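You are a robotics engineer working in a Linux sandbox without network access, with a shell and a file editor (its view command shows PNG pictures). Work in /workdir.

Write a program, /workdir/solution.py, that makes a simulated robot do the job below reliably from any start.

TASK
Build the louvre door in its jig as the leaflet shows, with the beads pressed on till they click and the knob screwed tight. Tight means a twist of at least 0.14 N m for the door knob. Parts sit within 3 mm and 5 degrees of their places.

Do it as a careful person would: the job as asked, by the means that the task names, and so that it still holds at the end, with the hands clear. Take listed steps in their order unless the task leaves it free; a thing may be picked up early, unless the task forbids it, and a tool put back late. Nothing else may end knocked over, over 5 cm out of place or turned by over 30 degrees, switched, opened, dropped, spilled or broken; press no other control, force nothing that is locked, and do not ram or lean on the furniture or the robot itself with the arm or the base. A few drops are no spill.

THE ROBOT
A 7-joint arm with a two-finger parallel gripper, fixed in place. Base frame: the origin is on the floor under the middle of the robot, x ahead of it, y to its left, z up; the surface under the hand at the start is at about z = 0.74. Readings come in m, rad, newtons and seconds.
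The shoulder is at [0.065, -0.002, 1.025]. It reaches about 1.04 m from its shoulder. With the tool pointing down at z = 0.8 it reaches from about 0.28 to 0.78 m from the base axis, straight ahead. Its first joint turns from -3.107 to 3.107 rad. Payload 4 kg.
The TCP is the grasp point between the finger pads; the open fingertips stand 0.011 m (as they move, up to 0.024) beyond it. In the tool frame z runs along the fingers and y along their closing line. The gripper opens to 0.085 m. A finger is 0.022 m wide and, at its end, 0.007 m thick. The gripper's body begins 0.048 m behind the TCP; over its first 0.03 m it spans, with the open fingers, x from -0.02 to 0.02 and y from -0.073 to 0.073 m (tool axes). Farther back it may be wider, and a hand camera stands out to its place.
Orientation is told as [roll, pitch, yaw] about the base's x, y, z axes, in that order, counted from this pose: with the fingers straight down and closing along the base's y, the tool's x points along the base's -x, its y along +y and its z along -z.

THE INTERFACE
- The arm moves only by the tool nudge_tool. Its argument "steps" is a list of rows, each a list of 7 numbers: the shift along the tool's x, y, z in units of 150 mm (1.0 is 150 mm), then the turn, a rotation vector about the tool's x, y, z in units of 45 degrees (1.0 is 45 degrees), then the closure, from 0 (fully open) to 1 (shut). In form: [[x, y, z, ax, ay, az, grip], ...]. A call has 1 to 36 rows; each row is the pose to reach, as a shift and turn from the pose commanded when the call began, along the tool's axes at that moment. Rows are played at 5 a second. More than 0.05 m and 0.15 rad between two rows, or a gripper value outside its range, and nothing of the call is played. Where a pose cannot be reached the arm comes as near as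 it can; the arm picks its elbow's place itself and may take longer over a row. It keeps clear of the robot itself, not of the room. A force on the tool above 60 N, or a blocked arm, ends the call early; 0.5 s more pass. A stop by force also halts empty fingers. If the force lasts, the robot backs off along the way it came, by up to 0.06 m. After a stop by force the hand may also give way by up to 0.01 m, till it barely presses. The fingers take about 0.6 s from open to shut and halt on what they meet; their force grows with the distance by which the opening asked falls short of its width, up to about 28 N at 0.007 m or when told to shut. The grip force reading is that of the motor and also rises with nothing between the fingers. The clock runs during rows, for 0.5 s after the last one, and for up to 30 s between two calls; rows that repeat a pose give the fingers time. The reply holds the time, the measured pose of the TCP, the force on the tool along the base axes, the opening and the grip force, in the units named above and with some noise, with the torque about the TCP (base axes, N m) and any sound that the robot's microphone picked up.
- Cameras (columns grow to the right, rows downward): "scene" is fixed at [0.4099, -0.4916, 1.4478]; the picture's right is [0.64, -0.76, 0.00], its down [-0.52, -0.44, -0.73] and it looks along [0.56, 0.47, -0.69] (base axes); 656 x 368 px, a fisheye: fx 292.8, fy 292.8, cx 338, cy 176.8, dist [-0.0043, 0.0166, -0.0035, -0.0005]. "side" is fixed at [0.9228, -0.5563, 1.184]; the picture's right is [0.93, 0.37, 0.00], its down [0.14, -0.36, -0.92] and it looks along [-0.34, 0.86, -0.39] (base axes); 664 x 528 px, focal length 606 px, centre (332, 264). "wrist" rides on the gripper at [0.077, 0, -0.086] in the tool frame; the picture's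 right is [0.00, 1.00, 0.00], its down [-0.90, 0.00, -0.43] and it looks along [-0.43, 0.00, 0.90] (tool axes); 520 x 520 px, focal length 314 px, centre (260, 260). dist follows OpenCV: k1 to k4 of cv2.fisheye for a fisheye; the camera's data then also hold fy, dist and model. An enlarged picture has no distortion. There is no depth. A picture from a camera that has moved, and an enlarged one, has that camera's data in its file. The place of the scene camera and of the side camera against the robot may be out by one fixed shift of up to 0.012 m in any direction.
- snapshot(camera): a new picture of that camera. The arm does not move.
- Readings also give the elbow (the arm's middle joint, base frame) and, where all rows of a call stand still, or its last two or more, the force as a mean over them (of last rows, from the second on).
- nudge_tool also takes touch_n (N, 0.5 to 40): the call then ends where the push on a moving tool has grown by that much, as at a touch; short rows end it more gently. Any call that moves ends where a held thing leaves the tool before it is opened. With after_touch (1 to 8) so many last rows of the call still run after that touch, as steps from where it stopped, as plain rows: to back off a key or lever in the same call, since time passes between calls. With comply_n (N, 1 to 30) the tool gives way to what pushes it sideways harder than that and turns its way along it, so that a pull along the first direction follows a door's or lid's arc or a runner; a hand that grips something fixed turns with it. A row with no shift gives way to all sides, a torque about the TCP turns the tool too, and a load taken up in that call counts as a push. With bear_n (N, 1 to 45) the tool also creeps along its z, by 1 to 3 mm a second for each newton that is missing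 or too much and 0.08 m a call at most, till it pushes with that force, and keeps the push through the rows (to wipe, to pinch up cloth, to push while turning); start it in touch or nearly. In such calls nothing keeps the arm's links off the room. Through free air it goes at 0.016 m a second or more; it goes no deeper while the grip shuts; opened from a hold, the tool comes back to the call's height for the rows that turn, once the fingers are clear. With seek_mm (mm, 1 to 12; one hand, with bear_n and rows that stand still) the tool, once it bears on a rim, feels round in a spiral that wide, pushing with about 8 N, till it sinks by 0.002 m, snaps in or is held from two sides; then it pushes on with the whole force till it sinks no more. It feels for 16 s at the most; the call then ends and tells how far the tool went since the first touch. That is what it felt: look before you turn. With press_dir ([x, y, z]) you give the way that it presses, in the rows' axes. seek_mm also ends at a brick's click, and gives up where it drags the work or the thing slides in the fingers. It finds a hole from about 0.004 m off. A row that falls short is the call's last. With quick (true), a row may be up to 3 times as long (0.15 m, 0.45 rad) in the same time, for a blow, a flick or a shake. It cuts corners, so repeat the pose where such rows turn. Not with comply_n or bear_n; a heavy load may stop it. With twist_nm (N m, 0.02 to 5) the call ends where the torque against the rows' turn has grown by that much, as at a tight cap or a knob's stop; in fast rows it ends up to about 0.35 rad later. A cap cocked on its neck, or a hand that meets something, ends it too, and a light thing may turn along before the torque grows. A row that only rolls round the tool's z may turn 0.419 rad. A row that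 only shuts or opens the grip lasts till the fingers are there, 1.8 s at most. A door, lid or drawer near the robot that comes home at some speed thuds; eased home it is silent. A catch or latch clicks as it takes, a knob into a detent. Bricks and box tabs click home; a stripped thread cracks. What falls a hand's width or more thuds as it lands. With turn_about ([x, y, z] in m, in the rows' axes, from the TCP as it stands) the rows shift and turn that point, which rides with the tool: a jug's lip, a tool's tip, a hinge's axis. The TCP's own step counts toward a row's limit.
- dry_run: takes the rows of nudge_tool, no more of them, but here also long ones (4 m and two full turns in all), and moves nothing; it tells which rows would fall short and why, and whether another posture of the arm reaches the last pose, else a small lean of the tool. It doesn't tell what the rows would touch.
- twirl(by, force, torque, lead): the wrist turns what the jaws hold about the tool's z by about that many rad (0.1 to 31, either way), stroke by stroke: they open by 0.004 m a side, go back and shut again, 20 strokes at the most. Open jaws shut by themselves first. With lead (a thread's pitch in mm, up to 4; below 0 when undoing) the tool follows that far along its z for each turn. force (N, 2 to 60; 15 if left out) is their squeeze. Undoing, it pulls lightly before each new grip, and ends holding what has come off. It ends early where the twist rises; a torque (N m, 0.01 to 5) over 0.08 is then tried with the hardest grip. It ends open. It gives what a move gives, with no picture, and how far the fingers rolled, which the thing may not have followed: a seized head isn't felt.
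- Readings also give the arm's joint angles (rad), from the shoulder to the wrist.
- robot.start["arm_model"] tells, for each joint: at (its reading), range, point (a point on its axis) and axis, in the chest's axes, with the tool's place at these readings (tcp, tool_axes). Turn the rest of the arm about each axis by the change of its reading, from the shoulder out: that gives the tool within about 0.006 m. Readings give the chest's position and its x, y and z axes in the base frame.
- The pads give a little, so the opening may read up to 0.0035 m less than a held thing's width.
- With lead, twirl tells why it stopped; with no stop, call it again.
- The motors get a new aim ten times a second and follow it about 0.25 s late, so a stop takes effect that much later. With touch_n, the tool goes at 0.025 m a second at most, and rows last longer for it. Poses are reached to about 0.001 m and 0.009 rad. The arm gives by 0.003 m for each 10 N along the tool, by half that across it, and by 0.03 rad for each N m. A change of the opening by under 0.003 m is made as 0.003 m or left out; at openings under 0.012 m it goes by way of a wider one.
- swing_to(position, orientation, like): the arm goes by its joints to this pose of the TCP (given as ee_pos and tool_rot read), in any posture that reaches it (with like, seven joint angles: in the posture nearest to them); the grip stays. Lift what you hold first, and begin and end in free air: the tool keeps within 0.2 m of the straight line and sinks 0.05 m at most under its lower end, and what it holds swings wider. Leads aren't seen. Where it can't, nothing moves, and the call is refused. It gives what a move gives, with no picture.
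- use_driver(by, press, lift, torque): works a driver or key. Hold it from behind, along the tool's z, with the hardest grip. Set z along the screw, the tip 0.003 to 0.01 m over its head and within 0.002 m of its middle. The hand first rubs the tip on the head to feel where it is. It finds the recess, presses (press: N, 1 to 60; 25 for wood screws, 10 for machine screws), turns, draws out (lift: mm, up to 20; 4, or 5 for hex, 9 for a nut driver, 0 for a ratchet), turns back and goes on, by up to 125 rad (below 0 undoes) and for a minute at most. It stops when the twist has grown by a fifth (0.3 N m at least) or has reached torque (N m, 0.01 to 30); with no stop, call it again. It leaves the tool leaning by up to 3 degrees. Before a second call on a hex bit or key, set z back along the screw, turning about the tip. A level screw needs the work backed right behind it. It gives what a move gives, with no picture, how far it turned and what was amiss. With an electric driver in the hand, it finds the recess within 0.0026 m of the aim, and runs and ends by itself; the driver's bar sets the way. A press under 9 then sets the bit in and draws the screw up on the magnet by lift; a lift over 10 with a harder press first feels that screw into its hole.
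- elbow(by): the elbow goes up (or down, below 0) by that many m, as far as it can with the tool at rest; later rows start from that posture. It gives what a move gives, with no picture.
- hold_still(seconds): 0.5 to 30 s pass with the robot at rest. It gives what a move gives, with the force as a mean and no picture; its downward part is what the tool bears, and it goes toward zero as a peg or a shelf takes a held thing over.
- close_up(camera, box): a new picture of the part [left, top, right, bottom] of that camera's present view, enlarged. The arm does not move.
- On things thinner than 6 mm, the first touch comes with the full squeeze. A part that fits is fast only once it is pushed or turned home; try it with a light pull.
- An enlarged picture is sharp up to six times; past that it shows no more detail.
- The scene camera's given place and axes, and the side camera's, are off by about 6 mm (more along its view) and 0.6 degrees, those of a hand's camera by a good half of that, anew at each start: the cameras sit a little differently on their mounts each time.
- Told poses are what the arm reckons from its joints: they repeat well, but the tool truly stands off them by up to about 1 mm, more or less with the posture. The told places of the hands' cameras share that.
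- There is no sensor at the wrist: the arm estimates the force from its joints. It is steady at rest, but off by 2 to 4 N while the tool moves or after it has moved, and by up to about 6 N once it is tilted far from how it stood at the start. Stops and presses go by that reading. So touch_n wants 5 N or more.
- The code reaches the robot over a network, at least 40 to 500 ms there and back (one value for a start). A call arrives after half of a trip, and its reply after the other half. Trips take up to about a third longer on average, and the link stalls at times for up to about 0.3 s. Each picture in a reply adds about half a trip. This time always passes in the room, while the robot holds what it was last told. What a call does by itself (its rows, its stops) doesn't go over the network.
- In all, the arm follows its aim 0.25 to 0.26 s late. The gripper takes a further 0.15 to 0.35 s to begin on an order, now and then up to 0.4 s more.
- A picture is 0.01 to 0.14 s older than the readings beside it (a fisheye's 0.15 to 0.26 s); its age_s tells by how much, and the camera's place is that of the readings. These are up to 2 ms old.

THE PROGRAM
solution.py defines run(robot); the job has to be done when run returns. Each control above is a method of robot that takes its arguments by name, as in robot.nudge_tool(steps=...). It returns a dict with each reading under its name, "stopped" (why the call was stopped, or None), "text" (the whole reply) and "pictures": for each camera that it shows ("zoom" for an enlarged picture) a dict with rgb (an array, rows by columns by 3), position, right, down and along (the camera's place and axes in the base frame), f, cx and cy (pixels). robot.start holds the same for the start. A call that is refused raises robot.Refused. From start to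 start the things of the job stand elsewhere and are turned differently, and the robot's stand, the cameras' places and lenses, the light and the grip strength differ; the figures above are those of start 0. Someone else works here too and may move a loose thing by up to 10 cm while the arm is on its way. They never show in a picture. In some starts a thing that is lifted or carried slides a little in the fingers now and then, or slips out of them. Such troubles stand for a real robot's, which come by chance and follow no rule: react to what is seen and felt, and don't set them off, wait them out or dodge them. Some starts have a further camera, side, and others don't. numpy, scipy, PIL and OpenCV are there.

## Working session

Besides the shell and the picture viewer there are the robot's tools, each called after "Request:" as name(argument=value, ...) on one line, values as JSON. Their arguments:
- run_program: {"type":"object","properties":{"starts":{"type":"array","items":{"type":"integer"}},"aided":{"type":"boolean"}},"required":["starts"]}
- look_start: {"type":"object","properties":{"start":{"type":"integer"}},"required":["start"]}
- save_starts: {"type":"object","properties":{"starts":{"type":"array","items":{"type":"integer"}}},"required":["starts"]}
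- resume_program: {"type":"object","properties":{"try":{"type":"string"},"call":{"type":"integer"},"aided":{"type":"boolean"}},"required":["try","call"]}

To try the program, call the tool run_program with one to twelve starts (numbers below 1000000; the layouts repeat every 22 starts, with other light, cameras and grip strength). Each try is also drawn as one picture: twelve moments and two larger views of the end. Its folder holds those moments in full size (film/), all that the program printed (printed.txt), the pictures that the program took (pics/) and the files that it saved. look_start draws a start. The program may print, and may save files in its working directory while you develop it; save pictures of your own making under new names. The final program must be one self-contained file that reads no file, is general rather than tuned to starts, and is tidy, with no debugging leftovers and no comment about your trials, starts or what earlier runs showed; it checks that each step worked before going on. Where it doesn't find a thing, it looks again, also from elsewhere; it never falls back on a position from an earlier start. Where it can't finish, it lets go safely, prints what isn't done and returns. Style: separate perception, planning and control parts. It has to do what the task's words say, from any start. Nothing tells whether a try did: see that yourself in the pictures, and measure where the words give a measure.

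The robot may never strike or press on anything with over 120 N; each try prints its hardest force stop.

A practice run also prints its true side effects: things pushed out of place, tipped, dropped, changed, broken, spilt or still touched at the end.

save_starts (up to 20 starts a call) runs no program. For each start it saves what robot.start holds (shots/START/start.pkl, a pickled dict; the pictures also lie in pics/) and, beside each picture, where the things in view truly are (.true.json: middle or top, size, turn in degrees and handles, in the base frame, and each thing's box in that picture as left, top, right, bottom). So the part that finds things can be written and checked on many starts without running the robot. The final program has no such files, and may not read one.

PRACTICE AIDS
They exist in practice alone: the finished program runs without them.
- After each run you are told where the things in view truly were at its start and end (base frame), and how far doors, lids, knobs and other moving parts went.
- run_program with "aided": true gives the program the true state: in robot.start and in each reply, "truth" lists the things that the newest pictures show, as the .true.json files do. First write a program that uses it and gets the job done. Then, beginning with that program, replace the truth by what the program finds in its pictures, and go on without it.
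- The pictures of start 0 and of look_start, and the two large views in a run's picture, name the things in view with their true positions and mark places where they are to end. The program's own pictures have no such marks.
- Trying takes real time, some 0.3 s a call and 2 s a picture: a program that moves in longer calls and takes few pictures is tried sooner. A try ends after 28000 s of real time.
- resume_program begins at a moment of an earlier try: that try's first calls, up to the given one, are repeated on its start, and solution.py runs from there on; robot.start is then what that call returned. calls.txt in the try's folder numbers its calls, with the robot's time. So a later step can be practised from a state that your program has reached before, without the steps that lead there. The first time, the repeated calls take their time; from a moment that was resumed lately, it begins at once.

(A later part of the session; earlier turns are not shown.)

```bash
cd /workdir; cat dev/src/40_control.py dev/src/32_grips.py
```

```text
# ======================================================================================
# Control
# ======================================================================================

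class Arm:
    """Moves the tool to poses in the base frame, as the hand camera tells that frame."""

    def __init__(self, robot):
        self.robot, self.reply = robot, robot.start
        self.optics = Optics()
        self.bias = np.zeros(3)                 # what the camera's account adds to the tool's position
        self.accounts = []                      # for each picture, the tool's pose as read and as the camera tells it
        self.aim = self.pose                    # the pose last commanded
        self.closure = 1 - min(self.gap / FULL_GAP, 1)
        self.held = None                        # the part in the hand, with its pose in the tool frame
        self.heard = ''                         # the sounds since this was last cleared

    @property
    def pose(self):
        axes = Rotation.from_euler('xyz', self.reply['tool_rot']).as_matrix() @ np.diag([-1, 1, -1])
        return frame(1000 * np.asarray(self.reply['ee_pos']) + self.bias, axes)

    @property
    def gap(self):
        return 1000 * self.reply['finger_gap']

    @property
    def force(self):
        return np.asarray(self.reply.get('mean force', self.reply['force']), float)

    @property
    def twist(self):
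        return np.degrees(self.reply['joint angles'][6])

    def call(self, control, **arguments):
        try:
            reply = getattr(self.robot, control)(**arguments)
        except self.robot.Refused as refusal:
            raise Setback(f'the robot has refused: {refusal}') from refusal
        self.heard += str(reply.get('heard', ''))
        if 'ee_pos' in reply:
            self.reply = reply
        if self.held and (self.gap < 2.5 or 'left the tool' in str(reply.get('stopped'))):
            lost, self.held, self.aim = self.held, None, self.pose
            raise Dropped(lost.shape.name, apply(self.pose, lost.position))
        return reply

    def rows(self, poses):
        return [[*map(float, difference(self.aim, pose) / (150, 150, 150, 45, 45, 45)), float(self.closure)]
                for pose in poses]

    def play(self, poses, rest=1, **options):
        """Goes through the poses; False where the robot has stopped before the last of them."""
        poses = list(poses) + [poses[-1]] * rest
        while poses:
            count = 1
            while count < min(36, len(poses)) and norm(difference(self.aim, poses[count])[3:]) < 130:
                count += 1
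            self.call('nudge_tool', steps=self.rows(poses[:count]), **options)
            if self.reply['stopped'] or 'out of reach' in self.reply['text']:
                self.aim = self.stopping_place([self.aim] + poses[:count])
                return False
            self.aim, poses = poses[count - 1], poses[count:]
        return True

    def stopping_place(self, poses):
        """The pose that stays commanded after a call through these poses has been cut short."""
        row = re.search(r'row (\d+)', self.reply['stopped'] or '')
        if not row or "row's line" not in self.reply['stopped']:
            return self.pose
        end = min(int(row[1]), len(poses) - 1)
        while end > 1 and steps_between(poses[end - 1], poses[end], 0.1, 0.1) < 1:
            end -= 1
        step, gone = difference(poses[end - 1], poses[end]), difference(poses[end - 1], self.pose)
        return poses[end - 1] @ offset(step * (gone[:3] @ step[:3]) / max(step[:3] @ step[:3], 0.01))

    def line(self, goal, step=20.0, rest=1, **options):
        return self.play(straight(self.aim, goal, step), rest, **options)

    def touch(self, *goals, force=7.0, step=3.0):
        """Goes slowly through these poses; True where it has met something on the way."""
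        legs = zip((self.aim, *goals), goals)
        return not self.play([pose for a, b in legs for pose in straight(a, b, step, 1.5)], touch_n=force)

    def bear(self, force, seconds=2.4, **options):
        """Pushes straight down with this force; begins in touch."""
        self.play([self.aim] * int(5 * seconds), bear_n=force, press_dir=[float(-v) for v in self.aim[2, :3]], **options)
        self.aim = self.pose

    def twirl(self, angle):
        """Turns a thing on a thread of a millimetre's pitch, up to a twist safely over the 0.14 N m that count as tight."""
        reply = self.call('twirl', by=angle, force=25, torque=0.2, lead=float(np.sign(angle)))
        self.aim = self.pose
        return reply

    def travel(self, world, goal, ignore=()):
        """Goes to a pose by a clear way."""
        body = hand_points(self.gap)
        if self.held:
            body = np.vstack([body, apply(self.held.pose, self.held.shape.skin())])
        if not self.play(world.route(self.aim, self.twist, goal, body, ignore), rest=2):
            raise Setback('the arm was stopped on its way')
        self.arrive(goal)

    def arrive(self, goal):
        """In free air, makes good what the tool's pose differs from the one thought to be commanded."""
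        for _ in range(3):
            if steps_between(self.aim, self.pose, 1.1, 0.6) < 1:
                self.aim = self.aim @ offset(difference(self.aim, self.pose) / 4)
                return
            self.aim = self.pose
            if norm(self.force) > 15 or not self.line(goal, 5, rest=2):
                break
        if steps_between(self.aim, self.pose, 3, 1.5) > 1 or steps_between(self.aim, goal, 1, 1) > 1:
            raise Setback('the arm has not got there')

    def withdraw(self, goal):
        """Goes straight out of a contact, to a pose in free air."""
        self.line(goal, 12, rest=2)
        self.arrive(goal)

    def set_gap(self, gap):
        self.closure = float(np.clip(1 - gap / FULL_GAP, 0, 1))
        self.play([self.aim], rest=3)

    def look(self):
        view = View(self.call('snapshot', camera='wrist')['pictures']['wrist'], self.gap, self.optics)
        self.accounts.append((shift(*-self.bias) @ self.pose, view.told @ inv(CAMERA_MOUNT)))
        bias, displacement = reconcile(self.accounts)
        self.aim, self.bias = shift(*bias - self.bias) @ self.aim, bias
        self.optics.mount = shift(*displacement) @ CAMERA_MOUNT
        return view

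    def close_up(self, view, points, margin=12.0):
        """An enlarged picture of these points; `view` is a whole picture from the present pose."""
        points = np.atleast_2d(points)
        pixels, size = view.project(points), view.rgb.shape[0]
        half = np.clip(np.ptp(pixels, axis=0).max() / 2 + margin * view.scale(points).max(), size / 12, size / 2)
        middle = np.clip((pixels.min(0) + pixels.max(0)) / 2, half, size - half)
        corner, side = np.floor(middle - half).astype(int), int(2 * half)
        reply = self.call('close_up', camera='wrist', box=[int(v) for v in (*corner, *(corner + side))])
        return View(reply['pictures']['zoom'], self.gap, self.optics)
# ---- grips ---------------------------------------------------------------------------

def upright(thing):
    return thing.pose[2, 2] > 0.97


def ready(thing):
    """Whether a part lies so that it can be taken for good; a bead that stands on its pins tips too easily."""
    return upright(thing) and (thing.shape is not BEAD or thing.position[2] > TABLE_Z + 9.5)


def stance(thing):
    """The frame in which a part is gripped (level under its middle, x along it), with its width and height there."""
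    if ready(thing):
        return thing.pose, thing.shape.width, thing.shape.high[2]
    level = shift(*thing.position) @ turn(z=heading(thing.pose[:3, 2 if thing.shape in (PEG, KNOB) else 0]))
    corners = apply(inv(level) @ thing.pose, np.vstack(thing.shape.pieces))
    low, high = corners.min(0), corners.max(0)
    return level @ shift(*(low + high)[:2] / 2, low[2]), *(high - low)[1:]


class Grip:
    """A way to take a part: the tool's pose in the part's frame, and the opening to come in with."""

    def __init__(self, attitude, width, place, low, play, yaw, pitch, roll, skew):
        self.width, self.opening = width, width + play
        axes = turn(x=roll) @ turn(z=yaw + skew) @ turn(y=pitch) @ DOWNWARD
        self.upper_tip = low + width * abs(axes[2, 1])
        middle = (low + self.upper_tip) / 2 + 11 * abs(axes[2, 0])
        tool = shift(place, 0, middle) @ axes @ shift(z=-fingertip(width))
        self.pose = inv(attitude) @ tool
        self.grasp = inv(tool) @ shift(place) @ turn(z=skew) @ shift(-place) @ attitude     # the part in the shut hand


class Hold:
    """How a kind of part is taken. The best values come first in each list."""

    def __init__(self, places, lows, plays, lift, yaws=(0, 180), pitches=(0, 10, 20)):
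        self.places = places            # along the part
        self.lows = lows                # height of the fingertips over its underside
        self.plays = plays              # by how much the fingers open wider than the part
        self.lift, self.yaws, self.pitches = lift, yaws, pitches

    def grips(self, rough, lean):
        """(cost, arguments of Grip), the cheapest first.

        Rough grips only serve to move a part to a better spot; they roll by `lean` where they can.
        """
        def either(*sizes):
            return sorted({sign * size for size in sizes for sign in (1, -1)})

        leans = itertools.product(either(*self.pitches), [0], [0])
        if rough:
            leans = itertools.product(either(*range(0, 71, 10)), either(0, 8, 16, 24), either(0, 12, 24))
        options = itertools.product(self.places, self.lows if rough else self.lows[:1], self.plays, self.yaws, leans)
        return sorted((abs(place) / 30 + self.lows.index(low) + 0.5 * self.plays.index(play)
                       + abs(pitch) / 12 + abs(roll - lean) / 5 + abs(skew) / 8, (place, low, play, yaw, pitch, roll, skew))
                      for place, low, play, yaw, (pitch, roll, skew) in options)


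ALL_ROUND = tuple(range(0, 360, 45))
STILE_HOLD = Hold((0, -20, 20, -40, 40, -65, 65), (14, 6, 24), (20, 12, 5, 30), 45)
HOLDS = {KNOB_STILE: STILE_HOLD, PLAIN_STILE: STILE_HOLD,
         RAIL: Hold((0, -25, 25, -50, 50, -70, 70), (14, 6), (20, 10, 32), 45),
         PEG: Hold((0,), (30,), (14, 8), 35, ALL_ROUND),
         SLAT: Hold((0, -15, 15), (21,), (9, 7), 40),
         BEAD: Hold((-28, 28, -50, 50, -75, 75, -100, 100), (1.5, 3), (16, 9, 28), 30),
         KNOB: Hold((0,), (15,), (20, 10), 30, ALL_ROUND, [0])}
BACK_OFF = 50.0                         # how far from a grip the hand stops for a last look
LEAD = 45.0                             # from how far a part is brought to its goal, at the most


def choose_grip(world, thing, goals=None):
    """The best (grip, goal) that takes a part to one of these poses; without goals, any grip that lifts it."""
    hold, best = HOLDS[thing.shape], (np.inf, None, None)
    level, width, height = stance(thing)
    attitude = inv(level) @ thing.pose
    for cost, arguments in hold.grips(goals is None, wrap(heading(attitude[1:3, 1]), 90) / 2):
        if cost > best[0]:
            break
        grip = Grip(attitude, width, *arguments)
        tool = thing.pose @ grip.pose
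        if grip.upper_tip > 0.8 * height or not all(reachable(*place) for place in (
                [tool], [shift(z=hold.lift) @ tool, 2], [tool @ shift(z=-BACK_OFF)])):
            continue
        hand = hand_points(grip.opening)
        ways = [apply(tool @ shift(z=-back), hand) for back in (0, 12, 25, BACK_OFF)] + [apply(tool, hand_points(width))]
        room = min(world.clearance(np.vstack(ways), [thing]), thing.shape.distance(apply(grip.pose, hand)).min())
        if room < 0.6:
            continue
        cost += 3 * ramp(room, 5, 1) + (polar(tool)[5] / 110) ** 2
        for goal in [None] if goals is None else goals:
            total = cost
            if goal is not None:
                there, over = goal @ grip.pose, goal @ shift(z=LEAD) @ grip.pose
                if not (reachable(there) and reachable(over)) or world.clearance(apply(there, hand_points(width)), [thing]) < 0:
                    continue
                total += (polar(there)[5] / 110) ** 2
            if total < best[0]:
                best = (total, grip, goal)
    return best[1:]


def table_spots(world, thing, grasp):
    """Poses on the bare table for a part, as high and as tilted as it is now; the handiest first."""
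    tool, body = thing.pose @ inv(grasp), thing.shape.skin()
    options = []
    for azimuth, radius, twist in grid(range(-80, 101, 6), (640, 580, 520, 460, 700), (0, 30, -30, 60, -60, 90, -90)):
        pose = from_polar([azimuth, radius, tool[2, 3], 0, 0, 0]) @ inv(DOWNWARD)
        pose = pose @ turn(z=twist - heading(tool[:3, 1]) - 90) @ frame(axes=tool[:3, :3]) @ grasp
        outline = apply(pose, body)
        room = min(world.clearance(outline, [thing], table=False), world.bare(outline))
        if room > 12:
            options.append((abs(radius - 620) / 60 + abs(twist) / 45 + (45 - min(room, 45)) / 6, len(options), pose))
    return [pose for _, _, pose in sorted(options)]


def rest_spots(world, thing):
    """Poses on the bead rest for a bead that leans as it does now."""
    attitude = inv(stance(thing)[0]) @ thing.pose
    poses = [rest.pose @ shift(0, y, 12.2) @ turn(z=yaw) @ attitude
             for rest in world.all(REST) for y in (0, 24, -24) for yaw in (0, 180)]
    body = BEAD.skin()
    return [pose for pose in poses if world.clearance(apply(pose, body), [thing, *world.all(REST)], table=False) > 8]


def choose_spot(world, thing, grip):
    """Where the hand can leave a part so as to take it anew in a better way."""
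    for pose in rest_spots(world, thing) if thing.shape is BEAD else table_spots(world, thing, grip.grasp):
        there = pose @ inv(grip.grasp)
        if (reachable(there) and reachable(shift(z=25) @ there) and reachable(there @ shift(z=-BACK_OFF))
                and world.clearance(apply(there, hand_points(grip.width + 18)), [thing]) > 0.5):
            return pose
    raise Setback(f'no free spot for the {thing.shape.name}')
```

```bash
cd /workdir; cat dev/src/54_builder.py
```

```text
# ======================================================================================
# The job: the leaflet's steps
# ======================================================================================

ATTEMPTS = 7


def both_ways(pose):
    return [pose, pose @ turn(z=180)]


def all_round(pose):
    return [pose @ turn(z=yaw) for yaw in ALL_ROUND]


class Builder:
    """Builds the door step by step."""

    def __init__(self, robot):
        self.arm, self.world = Arm(robot), World()
        self.lookout = Lookout(self.arm, self.world)
        self.handler = Handler(self.arm, self.world, self.lookout)
        self.jig = None
        self.goal = None                # where the part in the hand is to go

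    def steps(self):
        """The job as (name, method, arguments)."""
        return [('finding the kit', self.begin), ('first stile', self.stile), ('second stile', self.stile),
                ('left rail', self.rail, -1), ('right rail', self.rail, 1),
                *[(f'peg {k + 1}', self.peg, *corner) for k, corner in enumerate(itertools.product((-1, 1), (-1, 1)))],
                *[(f'slat {k + 1}', self.slat, k) for k in range(len(SLOT_X))],
                ('far bead', self.bead, PLAIN_STILE), ('near bead', self.bead, KNOB_STILE), ('knob', self.knob)]

    def build(self):
        steps = self.steps()
        while steps and self.attempt(*steps[0]):
            steps.pop(0)
        self.attempt('clearing off', self.clear_off)
        print('Not done: ' + ', '.join(name for name, *_ in steps) if steps else 'The door is built.')

    def attempt(self, name, step, *arguments):
        """Tries a step until it has worked. A part that will not go in is put back and taken anew."""
        for count in range(ATTEMPTS):
            try:
                if self.arm.held and (self.goal is None or count % 3 == 0):
                    self.handler.leave(self.handler.taken.pose)
                step(*arguments)
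                return True
            except Setback as setback:
                print(f'{name}: {setback}')
                if isinstance(setback, Dropped):
                    self.handler.lose(setback.position)
        return False

    def begin(self):
        self.jig = self.lookout.find_the_kit()

    def clear_off(self):
        if self.arm.held:
            self.arm.touch(shift(z=-150) @ self.arm.aim)
            self.handler.let_go()
        self.arm.set_gap(FULL_GAP / 2)
        if self.jig is not None:
            self.lookout.look_at(self.jig[:3, 3], 300)

    # ---- what the steps share --------------------------------------------------------

    def fetch(self, shapes, goals):
        """Takes a part of these shapes, unless one is in the hand; returns the pose among goals(part) that it goes to."""
        if not self.arm.held:
            self.goal = None
            if not self.world.loose(*shapes):
                self.lookout.take_stock(self.lookout.survey())
            if not self.world.loose(*shapes):
                raise Setback(f'no {shapes[0].name} is to be found')
            thing = min(self.world.loose(*shapes), key=lambda thing: (
                thing.tries - 1.5 * thing.astray, norm(thing.position - (SHOULDER + self.jig[:3, 3]) / 2)))
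            thing.tries += 1
            if thing.astray or thing.shape not in (SLAT, PEG):
                self.lookout.locate(thing)
            self.goal = self.handler.fetch(thing, goals(thing))
        return self.goal.copy()

    def lower(self, *part_poses, **options):
        """Moves the held part slowly through these poses; True where it has met something."""
        return self.arm.touch(*map(self.handler.tool_for, part_poses), **options)

    def end_first(self, entry, half, dip):
        """Lets a bar into a gap that it only just fits: one end goes in and up to its wall, then the other."""
        tilt = turn(y=np.degrees(dip / half))
        return self.lower(entry @ shift(-1.5, 0, 7) @ tilt, entry @ shift(-1.5) @ tilt,
                          entry @ shift(1.3) @ tilt, entry @ shift(1.3, 0, -dip), force=14, step=1.5)

    def height_over(self, goal):
        return difference(goal, self.handler.part_pose)[2]

    def settle(self, goal, within):
        """Sees to it that the held part is down to within so much of its goal, feeling round for it if need be."""
        for options in ({}, {'seek_mm': 4}):
            if self.height_over(goal) > within:
                self.arm.bear(12, **options)
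        if self.height_over(goal) > within:
            self.back_out(goal)

    def back_out(self, goal):
        self.arm.withdraw(shift(*30 * goal[:3, 2]) @ self.arm.aim)
        raise Setback(f'the {self.arm.held.shape.name} does not go in')

    def confirm(self, thing, goal):
        """Checks by a picture that a part which has been let go lies at its goal."""
        fit = Fit([self.arm.look()], thing.shape, goal, (1, 1, 0.3, 0.1, 0.1, 0.3), reach=2.5)
        if fit.support() < 0.6 or (abs(difference(goal, fit.pose)) > (2.5, 1.7, 2, 2, 1, 1)).any():
            raise Setback(f'the {thing.shape.name} does not lie as it should')

    def accept(self, place, thing, pose):
        self.world.fitted[place], thing.pose, thing.astray = thing, pose, False

    def sight(self, views, thing):
        """Corrects the pose of a stile or rail in the door by these pictures."""
        screens = [*self.world.all(PEG, BEAD), Thing(self.arm.held.shape, self.handler.part_pose)]
        fit = Fit(views, thing.shape, thing.pose, (1, 1, 0.02, 0.003, 0.003, 0.3), reach=2.5, screens=screens)
        if fit.support() > 0.5:
            thing.pose = fit.pose

    # ---- the steps -------------------------------------------------------------------

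    def stile(self):
        goal = self.fetch(STILES, lambda thing: [self.jig @ shift(y=-STILE_Y * slot_side(thing.shape))])
        self.handler.hover(goal @ shift(z=22))
        outward = -slot_side(self.arm.held.shape)
        self.lower(goal @ shift(z=16), goal @ shift(z=5), goal @ shift(0, outward, 4.5), goal @ shift(0, outward, -7), force=12)
        self.settle(goal, 1.8)
        thing = self.handler.let_go()
        self.confirm(thing, goal)
        self.accept(thing.shape.name, thing, goal)

    def rail(self, side):
        goal = self.fetch([RAIL], lambda _: both_ways(self.jig @ shift(side * RAIL_X) @ turn(z=90)))
        self.handler.hover(goal @ shift(z=38))
        outward = shift(*self.jig[:3, 0] * side * 1.2)
        self.end_first(outward @ goal @ shift(z=15), 66, 3.2)
        self.lower(outward @ goal @ shift(z=9), goal @ shift(z=5), goal @ shift(z=-8), force=14)
        self.settle(goal, 1.8)
        thing = self.handler.let_go()
        self.confirm(thing, goal)
        self.accept(('rail', side), thing, goal)

    def peg(self, x, y):
        if not any(peg.tries for peg in self.world.all(PEG)):
            self.lookout.locate_pegs()
        rail, corner = self.world.fitted['rail', x], self.jig @ shift(x * RAIL_X, y * STILE_Y)
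        goal = self.fetch([PEG], lambda _: all_round(corner @ shift(z=3)))
        self.sight(self.handler.hover(goal @ shift(z=41), apply(corner, [(0, 0, 30), (0, 0, 55)])), rail)
        goal[:3, 3] = min(apply(rail.pose, grid((-STILE_Y, STILE_Y), [0], [0])), key=lambda hole: norm(hole - corner[:3, 3]))
        self.lower(goal @ shift(z=38), goal @ shift(z=3), force=12, step=2)
        self.settle(goal, 25)
        out = max(self.height_over(goal), 3)
        thing = self.handler.let_go(rise=out + 20)
        if not any(abs(self.handler.press(apply(goal, (0, 0, 42)), force, out + 15)) < 2 for force in (25, 45)):
            raise Setback('the peg does not go home')
        self.accept(('peg', x, y), thing, goal)

    def slat(self, index):
        slot = self.jig @ shift(SLOT_X[index], 0, 30) @ turn(y=45) @ turn(z=90)
        depth = 19.5 if index < len(SLOT_X) - 1 else 8      # the rail keeps the hand from going deep into the last one
        mouth = self.fetch([SLAT], lambda _: both_ways(slot @ shift(z=-depth))) @ shift(z=depth)
        self.handler.stand_on(self.jig @ shift(RAIL_X, 0, 30) @ turn(z=heading((inv(self.jig) @ mouth)[:3, 0])))
        self.handler.hover(mouth @ shift(-16 * np.sign(inv(self.arm.held.pose)[0, 0]), 0, 22), freedom=GAUGED)
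        self.end_first(mouth @ shift(z=0.5), 73.5, 5)
        self.lower(mouth @ shift(z=-depth), force=10)
        if self.height_over(mouth) > -6:
            self.back_out(mouth)
        thing, goal = self.handler.let_go(6), mouth @ shift(z=-SLOT_DEPTH)
        self.confirm(thing, goal)
        if self.push_slat(goal) > 2.5:
            raise Setback('the slat does not go home')
        self.accept(('slat', index), thing, goal)

    def push_slat(self, goal):
        """Pushes a slat down its slots with the shut fingers; returns by how much it still stands out."""
        arm, top = self.arm, goal @ shift(z=30)
        axes = turn(*-25 * self.jig[:3, 1]) @ frame(axes=arm.aim[:3, :3])
        far, near, home = (shift(*apply(top, (0, 0, back)) + (0, 0, 1)) @ axes @ shift(z=-fingertip(0)) for back in (45, 28, 0.5))
        arm.set_gap(0)
        arm.line(far)
        arm.touch(near, home, force=10, step=5)
        short = (arm.pose[:3, 3] - home[:3, 3]) @ top[:3, 2]
        arm.withdraw(far)
        return short

    def bead(self, shape):
        stile, side = self.world.fitted[shape.name], slot_side(shape)
        seat = inv(stile.pose) @ self.fetch([BEAD], lambda _: both_ways(stile.pose @ shift(0, side * PIN_Y, 30)))
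        self.sight(self.handler.hover(stile.pose @ shift(0, -24 * side, 32) @ seat), stile)
        goal, self.arm.heard = stile.pose @ seat, ''
        self.arm.line(self.handler.tool_for(goal @ shift(z=30)))
        self.lower(goal @ shift(z=12), goal @ shift(z=-8), force=10, step=1.5)
        self.settle(goal, 4)
        thing = self.handler.let_go()
        self.confirm(thing, goal)
        for x, force in ((0, 30), (0, 45), (-PIN_X, 45), (PIN_X, 45)):
            if 'snap' not in self.arm.heard:
                self.handler.press(apply(goal, (x, 0, 8)), force)
        if 'snap' not in self.arm.heard:
            raise Setback('the bead has not clicked')
        self.accept(('bead', side), thing, goal)

    def knob(self):
        arm, stud = self.arm, self.world.fitted[KNOB_STILE.name].pose @ shift(0, STUD_Y, 30)
        goal = self.fetch([KNOB], lambda _: all_round(stud @ shift(z=6))) @ shift(z=-6)
        self.handler.hover(goal @ shift(z=35), apply(goal, [(0, 0, 0), (0, 0, 60)]))
        self.lower(goal @ shift(z=20), goal @ shift(z=-5), force=7, step=2)
        self.settle(goal, 9.5)
        tight = any('torque asked' in str(arm.twirl(31)['stopped']) for _ in range(5))
        thing = self.handler.let_go(25)
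        if abs(self.handler.press(apply(goal, (0, 0, 32)), 0)) > 1.5 or not tight:
            raise Setback('the knob is not screwed down')
        self.accept('knob', thing, goal)


def run(robot):
    Builder(robot).build()
```

```bash
cd /workdir; cat dev/src/50_lookout.py dev/src/52_handler.py
```

```text
# ======================================================================================
# The job: looking
# ======================================================================================

LYING = (6, 6, 0.03, 0.005, 0.005, 3)   # how far a first guess may be off, for a thing that lies flat
KIT = (((RACK,), 1), (STILES, 2), ((RAIL,), 2), ((BEAD,), 2), ((BLOCK,), 1), ((REST,), 1), ((KNOB,), 1))


class Lookout:
    """Moves the camera about and keeps the world up to date."""

    def __init__(self, arm, world):
        self.arm, self.world = arm, world
        self.surveys = 0

    def look_from(self, pose):
        self.arm.travel(self.world, pose)
        return self.arm.look()

    def look_at(self, target, distance, yaw=None, **options):
        yaw = heading(target - SHOULDER) if yaw is None else yaw
        return self.look_from(self.world.viewpoint(target, distance, yaw, self.arm.gap, **options))

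    def survey(self):
        """Pictures of the whole table, from an inner and an outer ring about the robot; other ones each time."""
        first, views, azimuths = np.clip(polar(self.arm.aim)[0], -70, 70) + 13 * (self.surveys % 3), [], []
        self.surveys += 1
        for way in (np.arange(first, 125, 30), np.arange(first - 30, -125, -30)):
            for azimuth in way:
                views.append(self.look_from(from_polar([azimuth, 410, 1150, 0, -10, 0])))
                if shows_table(views[-1]):
                    azimuths.append(azimuth)
                elif azimuths:
                    break
        for azimuth in sorted(azimuths):
            views.append(self.look_from(from_polar([azimuth, 600, 1130, 0, -33, 0])))
        return views

    def find_the_kit(self):
        """Finds the table and what stands on it; returns the jig's pose."""
        world, views = self.world, self.survey()
        self.arm.optics.table_colour = table_colour(views)
        if self.arm.optics.table_colour is None:
            raise Setback('the table is not in view')
        world.table = table_outline(views)
        world.things = [Thing(LEAFLET, pose) for pose in search(views, LEAFLET_PATTERN, 1, world.table)]
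        found = search(views, JIG_PATTERN, 1, world.table, world.things)
        if not found:
            raise Setback('the jig is not in view')
        facing_away = found[0][:3, 1] @ (found[0][:3, 3] - SHOULDER) > 0
        jig = self.gauge(found[0] @ shift(z=BOARD) @ turn(z=0 if facing_away else 180))
        world.add(JIG, jig)
        world.add(FENCES, jig)
        if not self.take_stock(views):
            self.take_stock(self.survey())
        return jig

    def gauge(self, jig):
        """Calibrates the camera on the empty jig; returns the jig's exact pose."""
        yaw = heading(jig[:3, 1])
        views = [self.look_at(apply(jig, (x, y, 10)), distance, yaw + more, lean=lean, slant=slant)
                 for x, y, distance, more, lean, slant in ((0, 70, 330, 0, 22, 10), (-158, 100, 160, 90, 0, 10),
                                                           (0, 0, 330, 90, 0, 20), (0, 0, 400, 0, 0, 8),
                                                           (158, -100, 150, 0, 0, 10), (0, 0, 330, -90, 0, 20))]
        jig, error = calibrate(views, jig)
        if error > 0.6:
            self.arm.optics.mount_error = np.eye(4)
            raise Setback('the jig cannot be made out')
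        return jig

    def take_stock(self, views):
        """Adds what a survey shows of the things that are still missing; True if none is missing then."""
        world = self.world
        for (shape, *alike), count in KIT:
            for pose in self.matches(views, shape, count - len(world.all(shape, *alike)), world.things):
                holder = world.add(shape, pose)
                part, places = CONTENTS.get(shape, (None, ()))
                for place in places:
                    world.add(part, holder.pose @ place)
        world.clutter = clutter(views, world.table, world.things)
        return all(len(world.all(*shapes)) == count for shapes, count in KIT)

    def matches(self, views, shape, count, known, near=None):
        """Rough poses of things of this shape; a bead is taken to be as high as on its rest."""
        poses = search(views, PATTERNS[shape], count, self.world.table, known, near)
        return [pose @ shift(z=12 if shape is BEAD else 0) for pose in poses]

    def nearest_match(self, view, thing, unsure):
        """The rough pose at which a picture shows the thing, leaving out all but the `unsure` things."""
        known = [other for other in self.world.things if other not in unsure]
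        poses = self.matches([view], thing.shape, 2, known, thing.position)
        return min(poses, key=lambda pose: norm(pose[:3, 3] - thing.position), default=None)

    def locate(self, thing):
        """Looks at a loose part or the peg block from near by; corrects its pose and those of moved neighbours."""
        world, near = self.world, 2.4 * max(thing.shape.high[0], 80)
        if thing.shape in (SLAT, PEG):
            for tilt, slant in ((0, 22), (-18, -4)):
                self.look_at(thing.position, 300, slant=slant, tilt=tilt)
            raise RuntimeError('stray')
        for distance, aside in ((near, 0), (400, 0), (near, 60), (400, -60)):
            view = self.look_at(thing.position, distance, heading(thing.position - SHOULDER) + aside, slant=12)
            moved = [other for other in world.loose(*STILES, RAIL, BEAD, KNOB) if other is not thing and has_gone(view, other)]
            pose = self.nearest_match(view, thing, [thing, *moved, *(world.loose(PEG) if thing.shape is BLOCK else ())])
            if pose is not None and self.make_out(view, thing, pose):
                while moved:
                    pose = self.nearest_match(view, moved[-1], moved)
                    neighbour = moved.pop()
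                    neighbour.pose = neighbour.pose if pose is None else pose
                return
        world.things.remove(thing)
        raise Setback(f'the {thing.shape.name} is not to be seen')

    def make_out(self, view, thing, pose):
        """Gives the thing the exact pose near this rough one; False where the pictures do not bear it out."""
        views, freedom = [view], LYING
        if thing.shape is BEAD:
            outward = heading(pose[:3, 3] - SHOULDER)
            across = outward + wrap(heading(pose[:3, 0]) + 90 - outward, 180)
            views = [self.look_at(pose[:3, 3], 240, across, slant=slant, tilt=tilt) for slant, tilt in ((22, 0), (-4, -18))]
            freedom = (4, 4, 0.02, 0.05, 0.01, 2)
        if thing.shape is KNOB:
            views = [self.arm.close_up(view, pose[:3, 3], margin=50)]
        guesses = [guess for guess in ways_to_lie(thing.shape, pose) if guess.shape.name not in self.world.fitted]
        fit = best_fit(views, guesses, freedom, screens=self.world.all(LEAFLET))
        if fit.support() < 0.55 or fit.shape.spots and fit.support(NOTCH, SPOT) < 0.6:
            return False
        thing.shape, thing.pose, thing.astray = fit.shape, fit.pose, False
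        return True

    def locate_pegs(self):
        """Takes a close look at the peg block, and sets the pegs in its holes."""
        block = self.world.all(BLOCK)[0]
        self.locate(block)
        for peg, place in zip(self.world.all(PEG), CONTENTS[BLOCK][1]):
            peg.pose = block.pose @ place
# ======================================================================================
# The job: taking, carrying and leaving parts
# ======================================================================================

IN_HAND = (3, 0.3, 2, 0.4, 3, 0.3)      # how far a part may sit off its planned place in the hand
GAUGED = (3, 0.3, 0.05, 0.1, 0.01, 0.3)  # the same once its height and pitch have been felt
SLIDES = [shift(z=-down) @ turn(y=pitch) for down in (0, 5, 10) for pitch in (0, -5, 5, -10, 10)]


class Handler:
    """Takes parts up, brings them somewhere and lets go of them."""

    def __init__(self, arm, world, lookout):
        self.arm, self.world, self.lookout = arm, world, lookout
        self.taken = None               # the part last taken, at the pose where it lay

    @property
    def part_pose(self):
        return self.arm.pose @ self.arm.held.pose

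    def tool_for(self, part_pose):
        return part_pose @ inv(self.arm.held.pose)

    def fetch(self, thing, goals):
        """Takes a part so that it can be set at one of these poses, and returns that one."""
        for _ in range(4):
            grip, goal = choose_grip(self.world, thing, goals) if ready(thing) else (None, None)
            if grip:
                self.take(thing, grip)
                return goal
            grip, _ = choose_grip(self.world, thing)
            if not grip or thing.shape in (SLAT, PEG):
                break
            spot = choose_spot(self.world, thing, grip)
            self.take(thing, grip)
            self.leave(spot)
            self.lookout.locate(thing)
        raise Setback(f'no way to take the {thing.shape.name}')

    def last_look(self, thing):
        """Checks from just over a part that it still lies as it did, and corrects its pose."""
        views, freedom, above = [self.arm.look()], (3, 3, 0.2, 0.05, 0.05, 1.5), -np.inf
        if thing.shape in (PEG, KNOB):
            views.append(self.arm.close_up(views[0], apply(thing.pose, np.vstack(thing.shape.solids))))
            freedom = (2, 2, 0.05, 0.05, 0.05, 0.001)
        if thing.shape is PEG:
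            freedom, above = (1, 1, 0.05, 1.5, 1.5, 0.001), 15
        for x, y in ((0, 0), *ring(4, 4)):
            fit = Fit(views, thing.shape, thing.pose @ shift(x, y), freedom, 3, self.world.all(LEAFLET), above=above)
            if fit.support() > 0.6:
                thing.pose = fit.pose
                return
        raise Setback(f'the {thing.shape.name} is no longer where it was')

    def take(self, thing, grip):
        arm, shape = self.arm, thing.shape
        arm.set_gap(grip.opening)
        arm.travel(self.world, thing.pose @ grip.pose @ shift(z=-BACK_OFF))
        thing.astray = True
        self.last_look(thing)
        tool = thing.pose @ grip.pose
        if arm.touch(tool @ shift(z=20 - BACK_OFF), tool, force=9, step=5) or difference(tool, arm.pose)[2] < -2.5:
            arm.withdraw(tool @ shift(z=-BACK_OFF))
            raise Setback(f'something is in the way at the {shape.name}')
        arm.set_gap(0)
        if not -3 < arm.gap - grip.width < 6:
            arm.set_gap(grip.opening)
            arm.withdraw(tool @ shift(z=-BACK_OFF))
            raise Setback(f'the fingers have missed the {shape.name}')
        self.world.things.remove(thing)
        self.taken, thing.astray = thing, False
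        arm.held = Thing(shape, grip.grasp)
        arm.line(shift(z=HOLDS[shape].lift) @ arm.aim, 8)

    def lose(self, position):
        """Notes that the part has fallen from this position."""
        self.taken.pose, self.taken.astray = frame((*position[:2], TABLE_Z), self.taken.pose[:3, :3]), True
        self.world.things.append(self.taken)

    def hover(self, part_pose, *marks, freedom=IN_HAND):
        """Brings the part to a pose and checks its place in the hand; returns pictures, with close-ups of the marks."""
        arm = self.arm
        arm.travel(self.world, self.tool_for(part_pose))
        views = [arm.look()]
        views += [arm.close_up(views[0], points) for points in marks]
        pivot = inv(arm.held.pose)[:3, 3] - (0, 0, 12)
        best = None
        for slide in SLIDES if freedom is IN_HAND else SLIDES[:1]:
            guess = views[0].hand @ arm.held.pose @ shift(*pivot) @ slide @ shift(*-pivot)
            fit = Fit(views, arm.held.shape, guess, freedom, reach=3, pivot=pivot)
            best = fit if best is None or fit.support() > best.support() + 0.03 else best
            if best.support() > 0.8:
                break
        if best.support() < 0.5:
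            raise Setback(f'the {arm.held.shape.name} does not sit as it should in the fingers')
        arm.held.pose = inv(views[0].hand) @ best.pose
        return views

    def stand_on(self, pose):
        """Stands the part on a level surface for a moment, which levels it in the fingers and tells its height there."""
        arm = self.arm
        arm.travel(self.world, self.tool_for(shift(z=18) @ pose))
        touched = arm.touch(self.tool_for(shift(z=-12) @ pose), force=8)
        step = difference(pose, self.part_pose)
        if touched:
            arm.held.pose = inv(arm.pose) @ pose @ offset(step * (1, 1, 0, 1, 0, 1))
        arm.line(shift(z=15) @ arm.aim)
        if not touched:
            raise Setback(f'the {arm.held.shape.name} does not sit as it should in the fingers')

    def let_go(self, play=12, rise=BACK_OFF):
        """Opens the hand and draws it back; the part counts as astray until it has been checked."""
        arm, thing = self.arm, self.taken
        thing.pose, thing.astray, arm.held = self.part_pose, True, None
        self.world.things.append(thing)
        arm.set_gap(arm.gap + play)
        arm.withdraw(arm.aim @ shift(z=-rise))
        return thing

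    def leave(self, spot):
        """Sets the part down."""
        self.arm.travel(self.world, self.tool_for(shift(z=25) @ spot))
        self.arm.touch(self.tool_for(shift(z=-35) @ spot), force=6)
        self.let_go(min(18, self.arm.gap))

    def press(self, point, force, over=25):
        """Presses on a point with the shut fingertips, coming from `over` it; returns how far above it they end."""
        arm = self.arm
        tool = shift(*point) @ turn(z=heading(arm.aim[:3, 1]) + 90) @ DOWNWARD @ shift(z=-fingertip(0))
        arm.set_gap(0)
        arm.line(shift(z=over) @ tool)
        if arm.touch(shift(z=-12) @ tool) and force:
            arm.bear(force)
        height = arm.pose[2, 3] - tool[2, 3]
        arm.withdraw(shift(z=over) @ tool)
        return height
```

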